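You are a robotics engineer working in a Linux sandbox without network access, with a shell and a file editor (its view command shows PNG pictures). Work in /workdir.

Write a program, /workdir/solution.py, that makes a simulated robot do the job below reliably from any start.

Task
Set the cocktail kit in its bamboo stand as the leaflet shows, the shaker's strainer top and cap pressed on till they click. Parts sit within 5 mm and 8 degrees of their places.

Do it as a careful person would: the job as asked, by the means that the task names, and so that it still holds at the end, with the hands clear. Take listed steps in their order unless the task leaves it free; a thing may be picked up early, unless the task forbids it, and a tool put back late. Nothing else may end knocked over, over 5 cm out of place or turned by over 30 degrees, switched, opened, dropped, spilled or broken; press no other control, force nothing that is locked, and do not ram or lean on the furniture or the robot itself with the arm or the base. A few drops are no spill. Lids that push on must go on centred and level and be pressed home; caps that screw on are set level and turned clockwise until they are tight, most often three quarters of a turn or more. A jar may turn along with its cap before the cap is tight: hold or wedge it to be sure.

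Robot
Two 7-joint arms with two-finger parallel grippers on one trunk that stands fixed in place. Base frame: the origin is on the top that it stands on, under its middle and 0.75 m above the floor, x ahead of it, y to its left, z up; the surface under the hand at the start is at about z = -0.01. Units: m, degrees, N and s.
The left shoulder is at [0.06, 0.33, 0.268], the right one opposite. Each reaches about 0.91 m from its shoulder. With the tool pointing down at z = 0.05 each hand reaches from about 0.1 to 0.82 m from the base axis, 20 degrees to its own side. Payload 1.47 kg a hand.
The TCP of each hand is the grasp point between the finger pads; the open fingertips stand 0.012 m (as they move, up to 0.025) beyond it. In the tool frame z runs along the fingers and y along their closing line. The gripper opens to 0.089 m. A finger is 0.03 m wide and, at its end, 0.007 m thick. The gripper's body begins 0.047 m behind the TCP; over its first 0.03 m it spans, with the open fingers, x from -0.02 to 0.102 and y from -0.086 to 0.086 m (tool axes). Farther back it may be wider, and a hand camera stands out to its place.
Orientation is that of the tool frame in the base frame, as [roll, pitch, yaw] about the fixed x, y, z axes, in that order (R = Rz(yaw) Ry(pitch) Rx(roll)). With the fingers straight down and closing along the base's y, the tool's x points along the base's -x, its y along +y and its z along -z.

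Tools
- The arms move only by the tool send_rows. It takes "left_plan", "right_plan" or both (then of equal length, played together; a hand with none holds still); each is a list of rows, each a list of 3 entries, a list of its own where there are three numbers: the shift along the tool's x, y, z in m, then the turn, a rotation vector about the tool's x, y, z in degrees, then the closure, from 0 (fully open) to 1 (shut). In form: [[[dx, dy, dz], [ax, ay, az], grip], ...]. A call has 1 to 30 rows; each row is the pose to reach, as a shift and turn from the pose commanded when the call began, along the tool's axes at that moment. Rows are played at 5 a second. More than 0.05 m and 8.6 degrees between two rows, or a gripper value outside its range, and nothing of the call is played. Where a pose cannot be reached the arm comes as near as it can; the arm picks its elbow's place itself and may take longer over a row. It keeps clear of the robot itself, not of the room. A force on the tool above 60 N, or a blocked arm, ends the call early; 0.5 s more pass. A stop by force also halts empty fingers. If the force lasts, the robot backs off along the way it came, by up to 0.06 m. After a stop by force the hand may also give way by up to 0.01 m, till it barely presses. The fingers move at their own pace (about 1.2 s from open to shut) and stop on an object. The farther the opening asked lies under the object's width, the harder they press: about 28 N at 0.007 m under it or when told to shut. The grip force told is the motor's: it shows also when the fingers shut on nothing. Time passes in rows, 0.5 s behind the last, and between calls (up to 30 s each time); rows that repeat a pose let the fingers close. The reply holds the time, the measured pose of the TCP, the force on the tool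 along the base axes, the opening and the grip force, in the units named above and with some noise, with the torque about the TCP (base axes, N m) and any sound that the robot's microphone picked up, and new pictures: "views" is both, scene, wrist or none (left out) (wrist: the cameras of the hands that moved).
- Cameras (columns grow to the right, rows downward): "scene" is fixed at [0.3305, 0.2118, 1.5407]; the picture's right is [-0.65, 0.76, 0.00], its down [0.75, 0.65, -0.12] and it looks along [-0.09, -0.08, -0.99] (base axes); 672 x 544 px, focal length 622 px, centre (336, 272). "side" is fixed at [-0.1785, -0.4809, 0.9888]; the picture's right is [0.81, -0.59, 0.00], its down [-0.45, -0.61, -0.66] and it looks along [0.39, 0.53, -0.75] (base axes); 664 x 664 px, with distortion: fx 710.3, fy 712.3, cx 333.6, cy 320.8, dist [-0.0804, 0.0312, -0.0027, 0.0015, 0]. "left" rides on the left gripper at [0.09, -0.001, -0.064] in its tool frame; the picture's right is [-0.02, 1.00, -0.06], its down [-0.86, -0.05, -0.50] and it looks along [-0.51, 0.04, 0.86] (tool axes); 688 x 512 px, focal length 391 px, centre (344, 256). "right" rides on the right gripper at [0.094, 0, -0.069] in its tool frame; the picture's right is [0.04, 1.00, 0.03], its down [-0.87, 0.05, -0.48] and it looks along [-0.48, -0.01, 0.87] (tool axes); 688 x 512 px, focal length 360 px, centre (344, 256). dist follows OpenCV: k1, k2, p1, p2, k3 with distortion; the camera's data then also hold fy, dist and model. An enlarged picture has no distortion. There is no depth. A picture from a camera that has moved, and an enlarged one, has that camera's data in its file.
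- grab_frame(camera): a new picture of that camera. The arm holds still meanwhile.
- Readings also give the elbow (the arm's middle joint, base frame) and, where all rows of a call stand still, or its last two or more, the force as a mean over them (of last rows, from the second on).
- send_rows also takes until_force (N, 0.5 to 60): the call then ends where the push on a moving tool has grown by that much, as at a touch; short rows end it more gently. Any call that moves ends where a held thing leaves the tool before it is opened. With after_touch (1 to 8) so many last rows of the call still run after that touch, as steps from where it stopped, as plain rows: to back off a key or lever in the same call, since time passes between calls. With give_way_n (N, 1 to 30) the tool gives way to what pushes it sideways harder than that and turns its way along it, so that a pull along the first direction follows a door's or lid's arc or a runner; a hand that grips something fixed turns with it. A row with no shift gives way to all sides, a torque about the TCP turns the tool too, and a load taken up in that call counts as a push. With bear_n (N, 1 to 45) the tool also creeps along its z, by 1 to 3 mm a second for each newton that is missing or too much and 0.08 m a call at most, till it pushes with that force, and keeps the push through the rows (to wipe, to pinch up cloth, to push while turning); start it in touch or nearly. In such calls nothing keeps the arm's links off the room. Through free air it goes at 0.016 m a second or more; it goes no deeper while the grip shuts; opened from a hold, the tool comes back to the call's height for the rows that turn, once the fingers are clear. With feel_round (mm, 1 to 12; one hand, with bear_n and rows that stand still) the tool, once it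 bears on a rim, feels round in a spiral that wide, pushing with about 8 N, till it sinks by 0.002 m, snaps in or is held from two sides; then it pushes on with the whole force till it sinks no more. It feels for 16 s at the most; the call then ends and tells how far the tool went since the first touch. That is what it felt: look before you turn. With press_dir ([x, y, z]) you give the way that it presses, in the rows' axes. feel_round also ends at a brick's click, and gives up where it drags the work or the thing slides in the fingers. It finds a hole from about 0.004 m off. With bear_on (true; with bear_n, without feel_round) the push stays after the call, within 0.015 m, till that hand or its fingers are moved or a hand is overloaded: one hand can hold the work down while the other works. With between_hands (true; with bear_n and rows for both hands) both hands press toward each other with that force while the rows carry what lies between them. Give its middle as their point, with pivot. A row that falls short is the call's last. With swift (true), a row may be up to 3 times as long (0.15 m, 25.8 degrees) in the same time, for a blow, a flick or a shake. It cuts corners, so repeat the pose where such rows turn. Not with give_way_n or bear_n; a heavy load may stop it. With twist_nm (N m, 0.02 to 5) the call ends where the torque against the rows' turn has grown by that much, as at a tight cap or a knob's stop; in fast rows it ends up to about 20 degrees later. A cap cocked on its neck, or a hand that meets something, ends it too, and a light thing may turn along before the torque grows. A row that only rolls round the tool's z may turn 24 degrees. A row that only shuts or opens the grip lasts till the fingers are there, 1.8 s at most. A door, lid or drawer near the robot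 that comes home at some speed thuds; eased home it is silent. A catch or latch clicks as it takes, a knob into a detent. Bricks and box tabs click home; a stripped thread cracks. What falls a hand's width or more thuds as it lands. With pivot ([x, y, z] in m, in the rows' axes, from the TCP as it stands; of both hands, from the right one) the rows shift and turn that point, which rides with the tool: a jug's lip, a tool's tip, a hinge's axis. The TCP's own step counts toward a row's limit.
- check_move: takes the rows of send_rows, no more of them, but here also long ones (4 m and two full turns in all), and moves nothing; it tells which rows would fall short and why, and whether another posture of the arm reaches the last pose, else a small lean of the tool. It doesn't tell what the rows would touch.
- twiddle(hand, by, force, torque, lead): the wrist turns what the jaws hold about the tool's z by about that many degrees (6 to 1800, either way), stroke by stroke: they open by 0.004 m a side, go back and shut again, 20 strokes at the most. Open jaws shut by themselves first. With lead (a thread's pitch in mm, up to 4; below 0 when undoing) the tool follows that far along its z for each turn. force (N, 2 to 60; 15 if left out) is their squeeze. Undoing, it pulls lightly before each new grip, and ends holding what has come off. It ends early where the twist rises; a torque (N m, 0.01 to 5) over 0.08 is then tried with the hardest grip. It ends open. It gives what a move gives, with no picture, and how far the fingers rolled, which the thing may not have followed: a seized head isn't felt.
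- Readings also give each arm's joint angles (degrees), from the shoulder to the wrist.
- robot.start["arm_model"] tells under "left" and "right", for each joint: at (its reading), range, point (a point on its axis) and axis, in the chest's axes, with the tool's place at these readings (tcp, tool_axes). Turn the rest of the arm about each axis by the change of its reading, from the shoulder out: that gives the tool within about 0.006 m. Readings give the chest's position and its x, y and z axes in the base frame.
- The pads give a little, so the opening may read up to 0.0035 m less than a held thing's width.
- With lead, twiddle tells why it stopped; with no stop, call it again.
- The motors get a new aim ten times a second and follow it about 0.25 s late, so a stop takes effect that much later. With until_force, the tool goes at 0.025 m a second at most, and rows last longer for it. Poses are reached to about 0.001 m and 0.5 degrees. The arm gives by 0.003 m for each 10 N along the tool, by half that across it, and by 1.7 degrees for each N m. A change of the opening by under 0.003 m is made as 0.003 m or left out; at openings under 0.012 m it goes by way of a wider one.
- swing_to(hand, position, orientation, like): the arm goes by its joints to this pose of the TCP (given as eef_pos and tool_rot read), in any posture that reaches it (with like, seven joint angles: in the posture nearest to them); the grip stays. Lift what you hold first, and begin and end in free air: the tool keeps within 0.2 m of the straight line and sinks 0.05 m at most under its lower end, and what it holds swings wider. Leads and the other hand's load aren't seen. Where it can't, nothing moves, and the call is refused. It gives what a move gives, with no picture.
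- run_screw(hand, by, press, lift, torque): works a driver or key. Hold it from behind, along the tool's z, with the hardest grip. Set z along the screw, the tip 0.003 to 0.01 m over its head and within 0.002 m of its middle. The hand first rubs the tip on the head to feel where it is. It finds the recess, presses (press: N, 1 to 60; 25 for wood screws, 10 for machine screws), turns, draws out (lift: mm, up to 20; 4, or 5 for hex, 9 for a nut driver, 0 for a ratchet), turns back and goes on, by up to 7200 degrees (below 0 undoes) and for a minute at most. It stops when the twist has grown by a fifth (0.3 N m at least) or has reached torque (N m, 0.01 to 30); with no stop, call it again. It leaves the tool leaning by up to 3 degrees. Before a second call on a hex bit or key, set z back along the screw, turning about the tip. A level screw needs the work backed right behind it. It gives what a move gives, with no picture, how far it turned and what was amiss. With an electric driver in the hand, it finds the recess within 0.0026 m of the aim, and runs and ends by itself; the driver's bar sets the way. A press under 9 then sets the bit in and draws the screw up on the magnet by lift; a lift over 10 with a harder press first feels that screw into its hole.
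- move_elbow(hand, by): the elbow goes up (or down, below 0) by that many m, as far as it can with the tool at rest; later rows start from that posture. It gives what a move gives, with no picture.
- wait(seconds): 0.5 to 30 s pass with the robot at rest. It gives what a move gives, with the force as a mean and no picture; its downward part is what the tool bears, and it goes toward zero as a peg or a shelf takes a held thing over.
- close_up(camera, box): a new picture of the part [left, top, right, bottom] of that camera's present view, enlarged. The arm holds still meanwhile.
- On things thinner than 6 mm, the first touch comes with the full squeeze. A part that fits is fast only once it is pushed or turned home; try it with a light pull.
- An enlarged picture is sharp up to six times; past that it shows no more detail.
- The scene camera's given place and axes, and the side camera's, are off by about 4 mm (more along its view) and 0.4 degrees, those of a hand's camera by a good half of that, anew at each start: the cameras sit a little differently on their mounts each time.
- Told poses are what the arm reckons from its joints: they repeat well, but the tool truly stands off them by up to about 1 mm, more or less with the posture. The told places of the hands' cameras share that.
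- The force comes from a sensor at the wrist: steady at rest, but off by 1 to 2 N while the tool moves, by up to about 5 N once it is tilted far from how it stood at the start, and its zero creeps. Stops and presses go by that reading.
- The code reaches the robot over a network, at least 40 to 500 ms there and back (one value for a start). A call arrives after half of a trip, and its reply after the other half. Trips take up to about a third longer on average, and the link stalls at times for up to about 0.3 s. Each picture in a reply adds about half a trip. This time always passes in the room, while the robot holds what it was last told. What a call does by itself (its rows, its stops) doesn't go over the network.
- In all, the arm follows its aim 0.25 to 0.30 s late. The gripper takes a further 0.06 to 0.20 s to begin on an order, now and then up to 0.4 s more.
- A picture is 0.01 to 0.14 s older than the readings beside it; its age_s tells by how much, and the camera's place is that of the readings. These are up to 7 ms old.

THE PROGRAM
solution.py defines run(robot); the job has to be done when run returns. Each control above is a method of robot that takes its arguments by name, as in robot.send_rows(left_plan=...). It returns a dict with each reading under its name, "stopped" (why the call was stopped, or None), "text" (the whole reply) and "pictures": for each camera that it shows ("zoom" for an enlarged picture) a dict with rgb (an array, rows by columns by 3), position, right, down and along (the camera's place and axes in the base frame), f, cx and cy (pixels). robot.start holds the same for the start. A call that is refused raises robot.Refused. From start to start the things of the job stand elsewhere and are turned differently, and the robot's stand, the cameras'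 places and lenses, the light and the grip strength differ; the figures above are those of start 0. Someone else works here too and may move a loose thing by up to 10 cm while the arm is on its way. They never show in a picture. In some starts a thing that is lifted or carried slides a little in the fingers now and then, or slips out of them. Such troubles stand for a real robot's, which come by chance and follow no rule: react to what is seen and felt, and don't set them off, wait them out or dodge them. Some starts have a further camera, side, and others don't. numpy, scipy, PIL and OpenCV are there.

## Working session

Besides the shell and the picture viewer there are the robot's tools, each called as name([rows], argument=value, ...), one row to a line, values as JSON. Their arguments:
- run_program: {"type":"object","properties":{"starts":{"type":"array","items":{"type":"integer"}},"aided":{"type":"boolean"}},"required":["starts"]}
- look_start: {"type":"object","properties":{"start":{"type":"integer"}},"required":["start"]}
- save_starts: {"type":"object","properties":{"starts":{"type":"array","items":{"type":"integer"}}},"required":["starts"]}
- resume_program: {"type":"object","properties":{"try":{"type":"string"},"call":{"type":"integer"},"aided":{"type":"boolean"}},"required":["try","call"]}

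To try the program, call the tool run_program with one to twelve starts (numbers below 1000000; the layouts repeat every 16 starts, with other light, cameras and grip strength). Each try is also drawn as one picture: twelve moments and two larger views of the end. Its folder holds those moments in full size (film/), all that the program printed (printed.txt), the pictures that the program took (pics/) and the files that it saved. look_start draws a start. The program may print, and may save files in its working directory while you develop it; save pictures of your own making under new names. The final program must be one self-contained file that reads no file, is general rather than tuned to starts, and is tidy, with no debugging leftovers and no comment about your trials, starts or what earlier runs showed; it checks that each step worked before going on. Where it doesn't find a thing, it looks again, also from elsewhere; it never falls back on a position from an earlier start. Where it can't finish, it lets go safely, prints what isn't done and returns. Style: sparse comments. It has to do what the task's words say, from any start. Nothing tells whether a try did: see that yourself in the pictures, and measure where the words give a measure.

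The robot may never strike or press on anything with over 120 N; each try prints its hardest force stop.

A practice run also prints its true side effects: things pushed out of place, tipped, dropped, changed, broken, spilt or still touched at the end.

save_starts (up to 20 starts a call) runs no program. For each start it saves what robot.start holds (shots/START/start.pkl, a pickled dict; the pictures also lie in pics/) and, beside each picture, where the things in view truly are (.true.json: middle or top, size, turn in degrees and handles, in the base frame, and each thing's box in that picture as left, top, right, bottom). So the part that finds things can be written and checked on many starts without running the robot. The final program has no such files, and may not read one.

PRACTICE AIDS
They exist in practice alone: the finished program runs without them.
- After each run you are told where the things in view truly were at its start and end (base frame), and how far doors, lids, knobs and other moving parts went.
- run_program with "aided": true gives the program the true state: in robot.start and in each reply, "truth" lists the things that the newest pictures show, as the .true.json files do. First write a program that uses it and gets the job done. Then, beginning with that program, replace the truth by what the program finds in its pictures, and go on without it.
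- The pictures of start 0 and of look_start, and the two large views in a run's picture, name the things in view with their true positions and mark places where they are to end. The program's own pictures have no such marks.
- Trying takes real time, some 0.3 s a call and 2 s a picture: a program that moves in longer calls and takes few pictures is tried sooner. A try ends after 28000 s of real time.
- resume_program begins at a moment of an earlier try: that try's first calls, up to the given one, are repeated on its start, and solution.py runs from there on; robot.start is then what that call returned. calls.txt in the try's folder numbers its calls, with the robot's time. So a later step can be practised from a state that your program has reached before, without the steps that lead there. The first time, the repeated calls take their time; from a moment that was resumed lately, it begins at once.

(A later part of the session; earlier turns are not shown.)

```bash
cd /workdir && cat src/g_rig.py src/h_plan.py
```

```text
# --------------------------------------------------------------- the robot

def lost_touch(reply):
    return "left the tool" in (reply["stopped"] or "")


class Rig:
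    """The robot's controls, in poses of the base frame."""

    def __init__(self, robot):
        self.robot = robot
        self.arms = {hand: Arm(robot.start, hand) for hand in HANDS}
        self.lenses = dict(robot.start["pictures"])
        self.fixed = [camera for camera in self.lenses if camera not in HANDS]
        self.fixes = {camera: np.eye(4) for camera in self.lenses}
        self.snapped = False

    def call(self, control, **arguments):
        try:
            reply = getattr(self.robot, control)(**arguments)
        except self.robot.Refused as refusal:
            raise Refusal(f"{control} was refused: {refusal}") from None
        self.snapped |= bool(re.search(r"heard:.*(snap|click)", reply["text"]))
        for hand, arm in self.arms.items():
            if hand + "_eef_pos" in reply:
                arm.pose = read_pose(reply, hand)
                arm.q = np.radians(reply[hand + "_joint angles"])
                arm.width = reply[hand + "_width"]
                arm.force = vec(*reply[hand + "_ft_force"])
                if gap(arm.aim, arm.pose)[0] > 0.006 + 0.001 * norm(arm.force):
                    arm.aim = arm.pose
        for arm in self.arms.values():
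            if len(arm.load) and arm.width < arm.opening + 0.0012:
                arm.aim, arm.load = arm.pose, NO_BALLS
                raise Failed("it slipped out of the fingers")
        return reply

    def rows(self, arm, poses, **options):
        """Plays the poses as rows; gives the last reply."""
        closure = float(np.clip(1 - arm.opening / OPEN, 0, 1))
        for i in range(0, len(poses), 30):
            steps = [inverse(arm.aim) @ T for T in poses[i:i + 30]]
            plan = [[step[:3, 3].tolist(), (turn_of(step[:3, :3]) / DEG).tolist(), closure] for step in steps]
            reply = self.call("send_rows", **{arm.hand + "_plan": plan}, **options)
            if lost_touch(reply):
                arm.aim = arm.pose
                return self.glide(arm, poses[-1], step=0.01, **options)
            if reply["stopped"]:
                passed = [T for a, b in zip([arm.aim] + poses[i:], poses[i:i + 30]) for T in line(a, b, 2e-4, 0.002)]
                arm.aim = min(passed, key=lambda T: np.dot(gap(T, arm.pose), (1, 0.05)))
                if gap(arm.aim, arm.pose)[0] > 0.004:
                    arm.aim = arm.pose
                break
            arm.aim = poses[i:i + 30][-1]
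        return reply

    def glide(self, arm, *goals, step=0.025, **options):
        poses, last = [], arm.aim
        for goal in goals:
            poses += line(last, goal, step, 7 * DEG)
            last = goal
        return self.rows(arm, poses, **options)

    def set_opening(self, arm, opening):
        arm.opening = min(opening, OPEN)
        return self.rows(arm, [arm.aim] * 2)

    def swing(self, arm, q):
        """Swings to a posture; tells whether the arm came near it."""
        goal = arm.forward(q)[0]
        if np.abs(arm.q - q).max() < 8 * DEG and sum(gap(arm.aim, goal)) < 0.002:
            return True
        angles = Rotation.from_matrix(goal[:3, :3]).as_euler("xyz", degrees=True)
        reply = self.call("swing_to", hand=arm.hand, position=goal[:3, 3].tolist(),
                          orientation=angles.tolist(), like=np.degrees(q).tolist())
        arm.aim = arm.pose if reply["stopped"] else goal
        if reply["stopped"] and not lost_touch(reply):
            raise Blocked(f"the {arm.hand} arm was {reply['stopped']}")
        return not reply["stopped"] and np.abs(arm.q - q).max() < 8 * DEG

    def wait(self, seconds):
        self.call("wait", seconds=seconds)

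    def camera(self, name):
        """Where a camera now is, as it is told."""
        if name in self.arms:
            return self.arms[name].pose @ self.arms[name].mount
        return camera_pose(self.lenses[name])

    def screens(self):
        return np.vstack([MAST] + [arm.balls() for arm in self.arms.values()])

    def look(self, name, points=None):
        """A new picture, enlarged round the points if any are given; None if they are out of sight."""
        window = None if points is None else self.window(name, points)
        if window is None and points is not None:
            return None
        height, width = self.lenses[name]["rgb"].shape[:2]
        if window is None or window[2] - window[0] > 0.88 * width or window[3] - window[1] > 0.88 * height:
            picture = self.call("grab_frame", camera=name)["pictures"][name]
        else:
            picture = self.call("close_up", camera=name, box=window)["pictures"]["zoom"]
        return View(name, picture, self.fixes[name], self.screens())

    def window(self, name, points):
        lens = self.lenses[name]
        size = vec(*lens["rgb"].shape[1::-1])
        local = apply(inverse(self.camera(name) @ self.fixes[name]), points)
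        local = local[local[:, 2] > 0.02]
        if not len(local):
            return None
        flat = local[:, :2] / local[:, 2:]
        if lens.get("dist") is not None:
            r2 = np.minimum((flat ** 2).sum(1, keepdims=True), 1)
            flat = flat * (1 + lens["dist"][0] * r2 + lens["dist"][1] * r2 ** 2)
        pixels = vec(lens["cx"], lens["cy"]) + lens["f"] * flat
        low, high = np.maximum(pixels.min(0), 0), np.minimum(pixels.max(0), size)
        if (high - low < 4).any():
            return None
        half = np.maximum(high - low, size / 6) / 2
        middle = np.clip((low + high) / 2, half, size - half)
        return [int(v) for v in (*(middle - half), *(middle + half))]


# ------------------------------------------------------- grasps and places

class Grip:
    """Where the pads may close on a part: heights along it, its width there and a price.

    sides are the directions that the hand may come from; reach is how far short of the point the pads lie.
    """

    def __init__(self, heights, width, cost=0.0, sides=None, offset=0.0, reach=0.0):
        self.points = [vec(0, offset, height) * MM for height in heights]
        self.width, self.cost, self.sides, self.reach = width * MM, cost, sides, reach * MM


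class Part:
    """Where a part goes and how it may be gripped, in mm at scale 1.

    mouth is the middle of the opening that takes it, on its base; depth is how far it sinks from there;
    turns is the number of turns about its axis that look alike.
    """

    def __init__(self, shape, base, mouth, depth, turns, grips):
        self.shape, self.base, self.name = shape, base, shape.name
        self.mouth, self.depth, self.turns, self.grips = vec(*mouth) * MM, depth * MM, turns, grips

    def above(self, base, height):
        """The part's pose at this height over the mouth."""
        return base.pose @ pose(self.mouth * base.scale + EZ * height)

    def offset(self, thing, base):
        """Where the thing's foot is, from the mouth."""
        return apply(inverse(self.above(base, 0)), thing.pose[:3, 3])

    def seated(self, base):
        return Thing(self.shape, self.above(base, -self.depth * base.scale), base.scale)


ROUND = 16
BY_EDGES, BY_FACES = (-EY, EY), (EX, -EX)
PARTS = (
    Part(TIN, STAND, (-95, 0, 48), 30, ROUND, [Grip([105], 59.2), Grip([70], 57, 1.5), Grip([12], 50.5, 1.5)]),
    Part(TOP, TIN, (0, 0, 105), 8.4, ROUND, [Grip([46], 32.6), Grip([8], 63, 1.5)]),
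    Part(CAP, TOP, (0, 0, 52), 14, ROUND, [Grip([18, 8], 38.5)]),
    Part(JIGGER, STAND, (-22, -25.5, 48), 14, ROUND, [Grip([88], 41.8), Grip([0], 33.8, 1.5)]),
    Part(MUDDLER, STAND, (-22, 30, 48), 38, ROUND, [Grip([105, 95, 85, 140], 19)]),
    Part(SPOON, STAND, (30, 30, 48), 38, 1, [Grip([126, 118, 110, 102, 94, 145], 5.2)]),
    Part(STRAINER, STAND, (95, 30, 48), 38, 1,
         [Grip([74, 69, 64, 59], 15, 0, BY_EDGES), Grip([124], 12.5, 0, BY_FACES, -5, 26)]),
    Part(OPENER, STAND, (72, -28, 48), 38, 2,
         [Grip([100, 90, 80, 70, 148], 38, 0, BY_EDGES), Grip([150], 2.5, 0, BY_FACES)]),
)
SPARE = 0.018
PARKS = np.radians([(a, b, 0, c, 0, c - b, -60) for a, b, c in
                    ((-50, -35, 80), (0, -40, 75), (65, -30, 85), (-150, -15, 95))])
ENTRY_GAPS = vec(0.015, 0.012, 0.03, 0.02)


class Grasp:
    """A tool pose in a part's own frame."""

    def __init__(self, grip, k, scale, side, slant, flip, corner=0.0, edge=0.0):
        self.point, self.width = grip.points[k] * scale, grip.width * scale
        z = -math.cos(slant) * EZ - math.sin(slant) * side
        x = flip * (math.cos(slant) * side - math.sin(slant) * EZ)
        on_pad = vec(0.015 * corner * edge, 0, fingertip(self.width) - 0.018 * (1 - edge) + grip.reach * scale)
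        self.pose = frame(self.point, z, x) @ pose(-on_pad)
        self.cost = grip.cost + 0.06 * k + 3 * edge ** 4
        self.opening = min(self.width + SPARE, OPEN)
        self.widths = [self.width + 0.006, self.opening]
        self.scrapes = False

    def load(self, thing):
        """Balls round the thing, in the tool's frame."""
        balls = []
        for P, half, radius in thing.at(inverse(self.pose)).solids():
            girth = math.hypot(*half[:2]) + radius
            end = EZ * max(half[2] - 0.4 * girth, 0)
            balls.append(place_balls(P, beads(-end, end, 1.1 * girth, 1 if girth > 0.01 else 3)))
        return np.vstack(balls)


class Way:
    """Postures that take an arm to a pose and away, with a posture for the other arm to wait in."""

    def __init__(self, cost, arm, grasp, T, postures, park):
        self.cost, self.arm, self.grasp, self.pose, self.postures, self.park = cost, arm, grasp, T, postures, park


def spins(T, count):
    return np.array([T @ upright((0, 0, 0), 2 * math.pi * k / count) for k in range(count)])


def hand_clear(arm, poses, room, widths, need=0.0015):
    return room.clearance(place_balls(poses, arm.hand_balls(widths))) > need


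def grasps_at_rest(arm, part, thing, room):
    """Each way to grip the thing where it lies, with the tool poses at which the hand has room."""
    up = thing.pose[2, :3]
    standing = abs(up[2]) > 0.9
    stances = spins(thing.pose, part.turns if standing else 1)
    found = []
    for grip, slant, flip in itertools.product(part.grips, np.arange(0, 181, 15) * DEG, (1, -1)):
        if standing:
            sides = grip.sides or [heading(a) for a in np.arange(0, 2 * math.pi / part.turns, 45 * DEG)]
        else:
            sides = [side for side in grip.sides or [heading(azimuth(up))] if side @ up > 0.3]
        for side, k in itertools.product(sides, range(len(grip.points))):
            x, _, z = up @ Grasp(grip, k, thing.scale, side, slant, flip).pose[:3, :3]
            if z > 0.05 or flip < 0 and math.sin(slant) < 0.1:
                continue
            corner = 0.0 if standing else np.clip(-1.7 * x, -1, 1)
            options = [Grasp(grip, k, thing.scale, side, slant, flip, corner, edge) for edge in np.arange(0, 0.8, 0.06)]
            poses = np.array([stances @ grasp.pose for grasp in options])
            clear = hand_clear(arm, poses, room, options[0].widths)
            height = thing.point(grip.points[k])[2] - room.floor
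            if not clear.any() and z < -0.98 and height < 0.006:
                options = [Grasp(grip, k, thing.scale, side, slant, flip, 0.0, 1 - height / 0.018)]
                options[0].scrapes = True
                poses = np.array([stances @ options[0].pose])
                clear = hand_clear(arm, pose(0.004 * EZ) @ poses, room, options[0].widths)
            if clear.any():
                i = clear.any(1).argmax()
                options[i].cost += 1.5 * slant if standing else abs(slant - 45 * DEG) + 0.8 * (flip < 0)
                found.append((options[i], poses[i, clear[i]]))
    return sorted(found, key=lambda each: each[0].cost)


def grasps_in_air(arm, part, scale):
    """The ways to take a part over from the other hand."""
    room = Room(-1, Thing(part.shape, np.eye(4), scale).solids())
    found = []
    for grip, slant, flip in itertools.product(part.grips, np.arange(0, 61, 15) * DEG, (1, -1)):
        k = int(np.argmax([point[2] for point in grip.points]))
        for side in grip.sides or [heading(a) for a in np.arange(8) * 45 * DEG]:
            grasp = Grasp(grip, k, scale, side, slant, flip)
            grasp.cost += slant
            if (flip > 0 or slant) and hand_clear(arm, grasp.pose, room, grasp.widths, 0.001):
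                found.append(grasp)
    return sorted(found, key=lambda grasp: grasp.cost)


def backed(T, distance, rise=0.0):
    return shifted(T, EZ * rise - T[:3, 2] * distance)


def pick_track(T):
    return [backed(T, 0.05, 0.06), backed(T, 0.04), T, backed(T, 0, 0.05), backed(T, 0, 0.1)]


def place_track(T, depth):
    return [backed(T, 0, depth + 0.08), backed(T, 0, depth + 0.04), backed(T, 0, depth), backed(T, 0, depth / 2),
            T, backed(T, 0.03), backed(T, 0.055), backed(T, 0.06, 0.04)]


class Planner:
    """Finds arms, grasps and postures for a part."""

    def __init__(self, arms):
        self.arms = arms
        self.parks = dict.fromkeys(arms, PARKS)

    def limit_parks(self, room):
        for hand, arm in self.arms.items():
            self.parks[hand] = PARKS[arm.gaps(PARKS, room, NO_BALLS)[:, :3].min(1) > 0.015]

    def park_for(self, arm, postures, load=NO_BALLS):
        """A posture in which the other arm is clear of these postures."""
        mate, bulk = self.arms[other(arm.hand)], arm.bulk(postures, load)
        parks = sorted(self.parks[mate.hand], key=lambda park: joint_distance(park, mate.q) > 0.3)
        return next((park for park in parks if ball_gap(mate.balls(park)[len(mate.column):], bulk) > 0.03), None)

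    def best_way(self, arm, grasp, poses, tracks, room, load):
        tracks = np.array(tracks)
        free = np.flatnonzero(hand_clear(arm, tracks, room, grasp.widths).all(1))
        if not len(free):
            return None
        ways = follow(arm, tracks[free], room, self.arms[other(arm.hand)].column, grasp.widths, load,
                      tries=max(5, 30 // len(free)), entry=ENTRY_GAPS)
        tight = 0.6 * ~hand_clear(arm, tracks[free], room, grasp.widths, 0.009 if len(load) else 0).all(1)
        for cost, i, postures in sorted(ways, key=lambda way: way[0] + tight[way[1]])[:12]:
            park = self.park_for(arm, postures, load)
            if park is not None:
                return Way(cost + tight[i], arm, grasp, poses[free[i]], postures, park)
        return None

    def pick(self, arm, grasp, poses, room):
        return self.best_way(arm, grasp, poses, [pick_track(T) for T in poses], room, NO_BALLS)

    def place(self, arm, grasp, part, goal, room):
        poses = spins(goal.pose, part.turns) @ grasp.pose
        tracks = [place_track(T, part.depth * goal.scale) for T in poses]
        return self.best_way(arm, grasp, poses, tracks, room, grasp.load(goal))

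    def touch(self, grasp, poses, room):
        """The best way for either hand to one of the poses."""
        ways = [way for arm in self.arms.values() if (way := self.pick(arm, grasp, poses, room))]
        if not ways:
            raise Failed("no hand can get at it")
        return min(ways, key=lambda way: way.cost)

    def lay(self, arm, grasp, thing, table, room):
        """A way to set the thing down on a free patch of the table, leaning as little as the hand allows."""
        spots = table.point(RANDOM.uniform(-1, 1, (200, 3)) * (0.53, 0.28, 0))
        spots = spots[room.solid_distance(spots) > thing.shape.length / 2 + 0.015]
        spots = spots[np.argsort(np.linalg.norm(spots - arm.base - 0.35 * EX, axis=1))[:12]]
        for lean, resting in itertools.product(np.radians((0, 12, 25, 45)), thing.shape.resting(0, thing.scale)):
            poses = []
            for spot, sign in itertools.product(spots, (1, -1)):
                leaning = resting.at(pose(rotation=turn(EX * lean * sign)) @ resting.pose)
                lift = room.floor - leaning.edges(EX * 100)[0][:, 2].min()
                for roll in spins(leaning.pose, 8 if thing.shape.turned else 1):
                    centred = shifted(roll, EZ * lift - leaning.middle * (1, 1, 0))
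                    poses.append(upright(spot * (1, 1, 0), RANDOM.uniform(0, 2 * math.pi)) @ centred @ grasp.pose)
            tracks = [place_track(T, 0.01) for T in poses]
            if way := self.best_way(arm, grasp, np.array(poses), tracks, room, grasp.load(thing)):
                return way
        raise Failed("found no place to put it down")

    def handover(self, giver, given, taken, thing, room):
        """Ways for both arms to one pose of the thing in mid-air, or None."""
        taker = self.arms[other(giver.hand)]
        hands = [place_balls(np.array([backed(grasp.pose, d) for d in (0, 0.02, 0.04)]), arm.hand_balls(grasp.widths))
                 for arm, grasp in ((giver, given), (taker, taken))]
        if ball_gap(hands[0].reshape(-1, 4), hands[1].reshape(-1, 4)) < 0.012:
            return None
        spots = RANDOM.uniform((0.25, -0.12, 0.22), (0.55, 0.12, 0.48), (1500, 3))
        meets = np.array([pose(spot - R @ taken.point, R)
                          for spot, R in zip(spots, Rotation.random(len(spots), RANDOM).as_matrix())])
        ease = sum((meets @ grasp.pose)[:, :3, 2] @ unit(vec(0.3, 0, -0.15) - arm.base)
                   for arm, grasp in ((giver, given), (taker, taken)))
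        meets = meets[np.argsort(-ease)[:80]]
        gives = follow(giver, [[backed(T, d) for d in (0, 0.04, 0.08, 0.12)] for T in meets @ given.pose],
                       room, taker.column, given.widths, given.load(thing), tries=3)
        takes = follow(taker, [[backed(T, d) for d in (0.12, 0.08, 0.04, 0)] for T in meets @ taken.pose],
                       room, giver.column, taken.widths, NO_BALLS, tries=3)
        pairs = sorted(((a[0] + b[0], a[1], a[2], b[2]) for a in gives for b in takes if a[1] == b[1]),
                       key=lambda pair: pair[0])
        for cost, i, giving, taking in pairs[:20]:
            park = self.park_for(giver, giving, given.load(thing))
            apart = min(ball_gap(giver.shape(giving)[0], taker.balls(taking[-1])).min(),
                        ball_gap(taker.shape(taking)[0], giver.balls(giving[0])).min())
            if park is not None and apart > 0.04:
                return (Way(cost / 2, giver, given, meets[i] @ given.pose, giving, park),
                        Way(cost / 2, taker, taken, meets[i] @ taken.pose, taking, None))
        return None

    def takeovers(self, arm, part, goal, room):
        """Ways for this arm to place the part after taking it over, the best first."""
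        ways = []
        for grasp in grasps_in_air(arm, part, goal.scale):
            if len(ways) < 14:
                ways += filter(None, [self.place(arm, grasp, part, goal, room)])
        return sorted(ways, key=lambda way: way.cost + way.grasp.cost)

    def transfer(self, part, thing, goal, room_with, room_without):
        """The best way to pick the thing up, and the other hand's grasp if it has to take it over."""
        picks, direct = [], []
        for grasp, poses in grasps_at_rest(self.arms["right"], part, thing, room_with):
            if direct and grasp.cost + 1.3 > min(direct)[0]:
                break
            for arm in self.arms.values():
                pick = self.pick(arm, grasp, poses, room_with)
                place = pick and self.place(arm, grasp, part, goal, room_without)
                picks += filter(None, [pick])
                if place:
                    direct.append((grasp.cost + pick.cost + place.cost, len(picks) - 1))
        best, index = min(direct, default=(math.inf, None))
        note("direct", best)  #DEV
        if best > HANDOVER_COST + 2:
            picks_by_cost = sorted(picks, key=lambda way: way.cost + way.grasp.cost)
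            pairs = [(pick.cost + pick.grasp.cost + place.cost + place.grasp.cost, pick, place)
                     for hand, arm in self.arms.items() for place in self.takeovers(arm, part, goal, room_without)
                     for pick in picks_by_cost if pick.arm is not arm]
            for cost, pick, place in sorted(pairs, key=lambda pair: pair[0]):
                if cost + HANDOVER_COST < best and self.handover(pick.arm, pick.grasp, place.grasp, thing, room_without):
                    note("handover", cost)  #DEV
                    return pick, place.grasp
        if index is None:
            raise Failed(f"found no way to take the {part.name} to its place")
        return picks[index], None


HANDOVER_COST = 1.8
```

```bash
cd /workdir && cat src/i_find.py src/j_work.py src/k_scout.py
```

```text
# ---------------------------------------------------------- finding things

BINS = 8


class Traces:
    """How well some views agree on level edges, by place and direction, on a grid over the table."""

    def __init__(self, views, area, step, hiding=()):
        self.low, self.step = area.min(0)[:2], step
        x, y = (np.arange(a, b, step) for a, b in zip(self.low, area.max(0)))
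        self.cells = np.stack(np.broadcast_arrays(x[:, None], y, 0), -1)
        self.masks = {view: view.free.copy() for view in views if view.eye[2] > 0.2}
        for (view, mask), thing in itertools.product(self.masks.items(), hiding):
            outline = np.clip(view.project(thing.edges(view.eye)[0]), -1e4, 1e4)
            cv2.fillConvexPoly(mask, cv2.convexHull(outline.astype(np.int32)), 0)
        self.levels = {}

    def level(self, k):
        if k not in self.levels:
            total = np.zeros((BINS, *self.cells.shape[:2]), np.float32)
            witnesses = np.ones_like(total[0])
            for view, mask in self.masks.items():
                pixels, runs, strength = view.edgels
                points, ahead = (view.on_level(p, k * self.step)[:, :2] for p in (pixels, pixels + runs))
                bins = np.floor(np.arctan2(*(ahead - points).T[::-1]) * BINS / math.pi).astype(int)
                i, j = np.round((points - self.low) / self.step).astype(int).T
                on = (i >= 0) & (j >= 0) & (i < total.shape[1]) & (j < total.shape[2])
                marks = np.zeros_like(total)
                marks[(bins[on, None] + (0, 1)) % BINS, i[on, None], j[on, None]] = strength[on, None]
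                seen = sample(cv2.erode(mask, None, iterations=2), view.project(self.cells + k * self.step * EZ))
                witnesses += seen
                for sheet, mark in zip(total, marks):
                    wide = np.maximum(mark, 0.75 * cv2.dilate(mark, None))
                    sheet += seen * (wide - 0.7 * cv2.blur(wide, (15, 15)))
            self.levels[k] = total / witnesses
        return self.levels[k]

    def match(self, thing, yaws):
        """For each cell, how well the thing's outline fits with its middle there, and at which yaw."""
        points, tangents = thing.edges(thing.middle + vec(0.01, 0, 1))
        flat = np.flatnonzero(np.abs(tangents[:, 2]) < 0.5)
        flat = flat[np.linspace(0, len(flat) - 1, 64).astype(int)]
        arms, angles = points[flat] - thing.middle, np.arctan2(tangents[flat, 1], tangents[flat, 0])
        sheets = [self.level(round(z / self.step)) for z in points[flat, 2]]
        rows, columns = self.cells.shape[:2]
        best, best_yaw = np.zeros((2, rows, columns), np.float32)
        for yaw in yaws:
            total = np.zeros_like(best)
            offsets = np.round(arms @ turn(EZ * yaw).T / self.step).astype(int)
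            bins = np.round((angles + yaw) * BINS / math.pi).astype(int) % BINS
            for sheet, (i, j, _), b in zip(sheets, offsets, bins):
                if abs(i) < rows and abs(j) < columns:
                    total[max(-i, 0):rows - i, max(-j, 0):columns - j] += sheet[b, max(i, 0):rows + i, max(j, 0):columns + j]
            best_yaw[total > best] = yaw
            best = np.maximum(best, total)
        return best / len(flat), best_yaw

    def guesses(self, thing):
        """The likeliest places for a thing that rests as this one does, each with its merit."""
        turns = 1 if thing.is_round else math.ceil(4 * thing.radius / self.step)
        merit, yaws = self.match(thing, np.arange(turns) * 2 * math.pi / turns)
        peaks = np.argwhere((merit == ndimage.maximum_filter(merit, 7)) & (merit > 0.05))
        centred = shifted(thing.pose, -thing.middle * (1, 1, 0))
        return [(merit[i, j], thing.at(upright(self.cells[i, j], yaws[i, j]) @ centred))
                for i, j in peaks[np.argsort(-merit[tuple(peaks.T)])[:200]]]


def best_views(views, thing, room, count=4):
    def worth(view):
        points = thing.edges(view.eye)[0][::6]
        return (view.shows(points) & room.shows(view.eye, points)).mean() ** 2 / view.pixel_size(thing.middle)

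    return sorted(views, key=worth, reverse=True)[:count]


def on_top_of(table, points):
    return (np.abs(apply(inverse(table.pose), points)[..., :2]) < TABLE.corners[-1, :2]).all()


def has_room(thing, known):
    """Whether the thing would be on the table and not inside another one."""
    points = thing.edges(thing.middle + EZ)[0]
    if TABLE in known and not on_top_of(known[TABLE], points):
        return False
    room = Room(-1, [solid for shape in known if shape is not TABLE for solid in known[shape].solids()])
    return (room.solid_distance(np.vstack([points, (points + thing.middle) / 2]), 0.01) < 0).mean() < 0.15


def search(traces, thing, known, doubt, count=4):
    """The best fits of a thing that rests as this one does, anywhere on the traces' grid."""
    room = Room(-1, [solid for shape in known if shape not in (TABLE, REST) for solid in known[shape].solids()])
    ways = on_table(traces.step, 0 if thing.is_round else 1.5 * traces.step / thing.radius, 2 * doubt,
                    scale=0.03 * (doubt > MM))
    possible = ((merit, guess) for merit, guess in traces.guesses(thing) if has_room(guess, known))
    fits = []
    for merit, guess in itertools.islice(possible, count):
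        if fits and merit < 0.7 * fits[0].merit:
            break
        fits.append(Fit(guess, best_views(traces.masks, guess, room), ways, room=room, doubt=doubt, starts=8))
        fits[-1].merit = merit
    return fits


# ---------------------------------------------------- moving and looking

LOOK_GAPS = vec(0.04, 0.04, 0.04, 0.035)


def looking_at(arm, point, direction, distance, roll):
    """The tool pose that shows the point from this direction, above the fingers in the picture."""
    camera = frame(point + direction * distance, -direction, np.cross(EZ, direction))
    return camera @ pose(rotation=turn(EZ * roll) @ turn(EX * -8 * DEG)) @ inverse(arm.mount)


class Bench:
    """The robot among the things that it knows of."""

    def __init__(self, robot):
        self.rig = Rig(robot)
        self.arms = self.rig.arms
        self.planner = Planner(self.arms)
        self.things = {}
        self.unknown = []
        self.floor = 0.0

    def mate(self, arm):
        return self.arms[other(arm.hand)]

    def room(self, *without, extra=()):
        things = [thing for shape, thing in self.things.items() if shape not in (TABLE, *without)] + list(extra)
        return Room(self.floor, [solid for thing in things for solid in thing.solids()])

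    def obstacles(self, *without):
        things = [thing for shape, thing in self.things.items() if shape not in (TABLE, *without)]
        return Room(self.floor, [solid for thing in things for solid in thing.solids()] + self.unknown)

    def steer(self, arm, *goals):
        """Moves a hand straight through the goals, as far as its joints allow."""
        q, poses = arm.q, []
        for T in (T for a, b in zip((arm.aim, *goals), goals) for T in line(a, b, 0.02, 7 * DEG)):
            (q,), (reached,) = arm.solve(T, q)
            if not reached or arm.slack(q) < min(JOINT_SLACK / 2, arm.slack(arm.q)):
                break
            poses.append(T)
        if poses:
            self.rig.rows(arm, poses)

    def travel(self, arm, goal):
        """Swings the arm to a posture round everything in the way."""
        for attempt in range(8):
            path = find_path(arm, goal, self.obstacles(), self.mate(arm).bulk())
            if path is None:
                break
            stops = [q for a, b in zip([arm.q] + path, path) for q in short_swings(arm, a, b)]
            if attempt % 2:
                stops.insert(0, arm.q + RANDOM.uniform(0.3, 0.7) * (stops[0] - arm.q))
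            try:
                if all(self.rig.swing(arm, q) for q in stops):
                    return
            except Refusal as refusal:
                note(refusal)  #DEV
                continue
        raise Blocked(f"the {arm.hand} arm found no way")

    def park(self, arm):
        for posture in self.planner.parks[arm.hand]:
            try:
                return self.travel(arm, posture)
            except Blocked:
                continue

    def enter(self, way):
        """Takes an arm to the beginning of its way, with the other arm out of it."""
        arm, mate = way.arm, self.mate(way.arm)
        try:
            swept = arm.bulk(np.vstack([np.linspace(arm.q, way.postures[0], 8)[2:], way.postures[2::2]]))
            if ball_gap(mate.bulk()[len(mate.column):], swept) < 0.03:
                self.travel(mate, way.park)
            self.travel(arm, way.postures[0])
        except Blocked:
            self.park(arm)
            self.travel(mate, way.park)
            self.travel(arm, way.postures[0])

    def watch(self, arm, points, prefer, avoid=NO_BALLS, distances=(0.24, 0.34), tilts=(35, 50, 65), without=()):
        """Takes a hand's camera to where it sees the points; prefer prices the direction that it looks from."""
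        room, middle = self.obstacles(), points.mean(0)
        others = np.vstack([self.mate(arm).bulk(), avoid])
        screens, sight_room = np.vstack([MAST, avoid if len(avoid) else others]), self.room(*without)
        spots = []
        for bearing, tilt, distance in itertools.product(np.arange(16) * 22.5 * DEG, np.radians(tilts), distances):
            direction = math.cos(tilt) * EZ + math.sin(tilt) * heading(bearing)
            eye = middle + direction * distance
            share = (sight_room.shows(eye, points) & ~screened(eye, points, screens)).mean()
            if share > 0.5:
                spots.append((prefer(direction) + 8 * (1 - share) + 4 * distance, direction, distance))
        spots.sort(key=lambda spot: spot[0])
        best = []
        for i in range(0, len(spots), 16):
            if best and spots[i][0] + 0.8 > best[0][0]:
                break
            options = [(cost, looking_at(arm, middle, direction, distance, roll))
                       for cost, direction, distance in spots[i:i + 16] for roll in np.arange(6) * 60 * DEG]
            ways = follow(arm, [[T] for _, T in options], room, others, tries=3, entry=LOOK_GAPS)
            best = sorted(best + [(cost + options[k][0], q[0]) for cost, k, q in ways], key=lambda way: way[0])
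        for _, q in best[:12:4]:
            try:
                self.travel(arm, q)
                self.rig.wait(0.5)
                return True
            except Blocked:
                continue
        return False

    def look_at_stand(self, points, near, extra=()):
        """Two views of the points, each camera corrected so that the stand is seen where it is."""
        stand, room = self.things[STAND], self.room(STAND, extra=extra)
        ways = freedom(np.eye(3) * 1.2 * MM, np.eye(3) * 0.25 * DEG)
        patch = near * (1, 1, 0) + EZ * stand.point(EZ * STAND_TOP)[2] + 0.055 * np.array([EX, EY, -EX, -EY])
        views = []
        for camera in (*HANDS, *self.rig.fixed):
            if len(views) < 2 and (view := self.rig.look(camera, np.vstack([points, patch]))):
                fit = Fit(stand, [view], ways, near, room=room)
                note("  anchor", view.camera, fit.score, fit.share, fit.steps)  #DEV
                if fit.score > 0.55:
                    view.pose = stand.pose @ inverse(fit.thing.pose) @ view.pose
                    views.append(view)
        if not views:
            raise Shifted("the stand is not where it was")
        return views


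# ------------------------------------------------------ knowing the table

LOOSE = (TIN, TOP, JIGGER, STRAINER, OPENER, MUDDLER, SPOON, REST, CAP)
PART_OF = {part.shape: part for part in PARTS}
CROSS = np.array([EX, EY, -EX, -EY])
DOUBT = 0.7 * MM


def is_seen(fit):
    return fit.score > (0.42 if fit.thing.shape is REST else 0.58)


class Scout(Bench):
    """Finds the things on the table, and finds them again."""

    def survey(self):
        self.floor = -0.005
        self.unknown = [box((0.25, -1, 0), (1.5, 1, 0.31)), box((-0.5, -1, 0), (0.25, 1, 0.12))]
        for arm in self.arms.values():
            self.steer(arm, backed(arm.aim, 0, max(0.44 - arm.aim[2, 3], 0)))
        for arm in self.arms.values():
            self.park(arm)
        views = [self.rig.look(camera) for camera in self.rig.lenses]
        for attempt in range(4):
            self.find_table(views)
            views += self.overview(0.06 * attempt)
            self.find_table(views)
            for shape, step in ((STAND, 0.007), (LEAFLET, 0.012)):
                traces = Traces(views, self.things[TABLE].corners(), step)
                self.things.pop(shape, None)
                self.adopt([fit for scale in (0.93, 1, 1.07)
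                            for fit in search(traces, shape.resting(self.floor, scale)[0], self.things, 0.002)])
            if STAND in self.things and (LEAFLET in self.things or attempt):
                break
        else:
            raise Failed("the stand was not found")
        if LEAFLET in self.things:
            del self.unknown[0]
            self.unknown[0] = box((-0.5, -1, 0), (1.5, 1, 0.115))
        self.planner.limit_parks(self.obstacles())
        views += self.calibrate(views)
        del self.unknown[-len(SURROUNDINGS) - 1]
        self.find_loose(views, self.things[TABLE].corners())
        for shape in LOOSE:
            if shape not in self.things:
                self.find_loose(views + self.overview(0.08), self.things[TABLE].corners())

    def find_table(self, views):
        traces = Traces(views, np.array([(-0.6, -1.15), (1.25, 1.15)]), 0.02)
        for _, table in traces.guesses(TABLE.resting(self.floor, 1)[0]):
            if all(on_top_of(table, arm.base) for arm in self.arms.values()):
                note("table", table.middle, azimuth(table.pose[:3, 0]) / DEG)  #DEV
                self.things[TABLE] = table
                self.unknown[2:] = place_solids(table.pose, SURROUNDINGS, MM)
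                return
        raise Failed("the table was not found")

    def overview(self, scatter):
        """Pictures of the whole table."""
        spots = [(x, y, 0.02) for x in (-0.38, 0, 0.38) for y in (-0.13, 0.13)]
        spots = self.things[TABLE].point(spots + RANDOM.uniform(-1, 1, (6, 3)) * (scatter, scatter, 0))
        spots = spots[np.argsort(spots[:, 1])]
        views = []
        for arm, own in zip(self.arms.values(), (spots[3:], spots[2::-1])):
            self.park(self.mate(arm))
            for spot in own:
                if self.watch(arm, spot + 0.08 * CROSS, lambda d: -8 * d[2], distances=(0.5,), tilts=(8, 20, 30, 45),
                              without=tuple(self.things)):
                    views.append(self.rig.look(arm.hand))
        self.park(self.arms["right"])
        return views + [self.rig.look(camera) for camera in self.rig.fixed if scatter]

    def look_round(self, points, frame_points, distances):
        """Pictures of some points from the fixed cameras and, by each hand, from two sides."""
        views, sides = [], []
        for arm in self.arms.values():
            self.park(self.mate(arm))
            for _ in range(2):
                if self.watch(arm, points, lambda d: sum(3 * d @ side for side in sides) + RANDOM.uniform(0, 0.3),
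                              distances=distances, tilts=(20, 35)):
                    views.append(self.rig.look(arm.hand, frame_points))
                    sides.append(unit(self.rig.camera(arm.hand)[:3, 3] - points.mean(0)) * (1, 1, 0))
        self.park(self.arms["right"])
        return list(filter(None, views + [self.rig.look(camera, frame_points) for camera in self.rig.fixed]))

    def calibrate(self, far_views):
        """Measures the stand and the cameras' errors against each other; gives the new views."""
        stand, views = self.things[STAND], []
        marks = stand.point([(x, y, 0.052) for x in (-0.12, 0, 0.12) for y in (-0.04, 0.04)])
        for _ in range(3):
            views += self.look_round(marks, stand.corners(0.015), (0.3, 0.38))
            stand = Fit(stand, best_views(views + far_views, stand, self.room(STAND)),
                        on_table(0.003, DEG, 0.004, scale=0.02), doubt=0.002).thing
            if result := calibrate(stand, views + far_views):
                self.things[STAND], self.floor = result[0], result[0].pose[2, 3]
                self.things[TABLE].pose[2, 3] = self.floor
                self.rig.fixes.update(result[1])
                for view in views + far_views:
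                    view.pose = view.told @ self.rig.fixes[view.camera]
                return views
        raise Failed("the stand could not be measured")

    def adopt(self, fits):
        best = best_fit(fits)
        note("found", [f"{fit.thing.shape.name} {fit.score:.2f}+{fit.bonus:.2f} {np.round(fit.thing.middle * 1e3)} {fit.thing.pose[2, 1:3].round(1)}" for fit in sorted(fits, key=lambda fit: -fit.score - fit.bonus)[:2]])  #DEV
        if best and is_seen(best):
            self.things[best.thing.shape] = best.thing

    def find_loose(self, views, area):
        """Looks for each thing whose place is not known."""
        traces = Traces(views, area, 0.003, [self.things[shape] for shape in (STAND, LEAFLET) if shape in self.things])
        for shape in LOOSE:
            if shape not in self.things:
                fits = self.fits_in_cradle(views) if shape is REST else self.fits_in_place(PART_OF[shape], views, DOUBT)
                for k, resting in enumerate(shape.resting(self.floor, self.things[STAND].scale)):
                    for fit in search(traces, resting, self.things, DOUBT):
                        fit.bonus = 0.04 * (k == 0)
                        fits.append(fit)
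                self.adopt(fits)

    def fits_in_cradle(self, views):
        """Fits of the tool rest with the muddler in its cradle; the tools hide its ends."""
        fits = []
        if muddler := self.things.get(MUDDLER):
            along = heading(azimuth(muddler.pose[:3, 2]))
            for sign, slide in itertools.product((1, -1), (-0.016, 0, 0.016)):
                T = upright(muddler.middle * (1, 1, 0) + along * slide + EZ * self.floor, azimuth(along) + sign * 90 * DEG)
                guess = Thing(REST, T @ pose(EX * CRADLE * muddler.scale), muddler.scale)
                ways = freedom([along * 0.005, EZ * MM], [EZ * 2 * DEG])
                fits.append(Fit(guess, best_views(views, guess, self.room()), ways, muddler.middle, 8, self.room(), DOUBT))
                fits[-1].bonus = 0.12
        return fits

    def fits_in_place(self, part, views, doubt=0.0, spin=np.eye(4)):
        """Fits of a part in its opening, from home to barely in."""
        fits = []
        if base := self.things.get(part.base):
            room, seated = self.room(part.shape), part.seated(base)
            ways = on_table(1.5 * MM, 0 if part.shape.turned else 6 * DEG, 2.5 * MM, 1.5 * DEG)
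            views = best_views(views, seated, room)
            for rise in np.arange(0, part.depth * base.scale, 0.007):
                fits.append(Fit(seated.at(shifted(seated.pose @ spin, EZ * rise)), views, ways, room=room, doubt=doubt))
                fits[-1].bonus = 0.04 * (rise == 0)
        return fits

    def sits(self, part):
        """Whether the part was last seen in its place."""
        if part.shape not in self.things or part.base not in self.things:
            return False
        thing, seated = self.things[part.shape], part.seated(self.things[part.base])
        return gap(thing.pose, seated.pose)[0] < 0.0045 and between(thing.pose[:3, 2], seated.pose[:3, 2]) < 6 * DEG

    def review(self, views):
        """Follows the stand if it was moved, and forgets the things that are no longer where they were."""
        stand, settled = self.things[STAND], [part.shape for part in PARTS if self.sits(part)]
        for shape in (STAND, *LOOSE):
            if (thing := self.things.get(shape)) and shape not in settled:
                room = self.room(shape)
                fit = Fit(thing, best_views(views, thing, room), on_table(0.002, DEG), room=room, doubt=DOUBT)
                if fit.share > 0.5 and not is_seen(fit):
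                    note("lost", shape.name, fit.score)  #DEV
                    del self.things[shape]
                elif is_seen(fit) and gap(fit.thing.pose, thing.pose)[0] > 0.0015:
                    self.things[shape] = fit.thing
        if STAND not in self.things:
            traces = Traces(views, stand.corners(0.15), 0.005)
            self.adopt(search(traces, STAND.resting(self.floor, stand.scale)[0], {}, DOUBT))
        new = self.things.get(STAND, stand)
        self.things[STAND] = stand.at(upright((*new.pose[:2, 3], self.floor), azimuth(new.pose[:3, 0])))
        for shape in settled:
            self.things[shape].pose = self.things[STAND].pose @ inverse(stand.pose) @ self.things[shape].pose

    def look_again(self, near):
        """Brings what is known round a place up to date."""
        near = vec(*near[:2], self.floor)
        views = self.look_round(near + 0.07 * CROSS + 0.055 * EZ, near + 0.25 * CROSS, (0.38,))
        self.review(views)
        self.find_loose(views, near + 0.3 * CROSS)
        keep("again", views, *(thing for shape, thing in self.things.items() if shape in LOOSE))  #DEV

    def refind(self, shape, near):
        if near is not None:
            self.look_again(near)
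        for scatter in (0.03, 0.1):
            if shape not in self.things:
                views = self.overview(scatter)
                self.review(views)
                self.find_loose(views, self.things[TABLE].corners())
        if shape not in self.things:
            raise Failed("it was not found")
```

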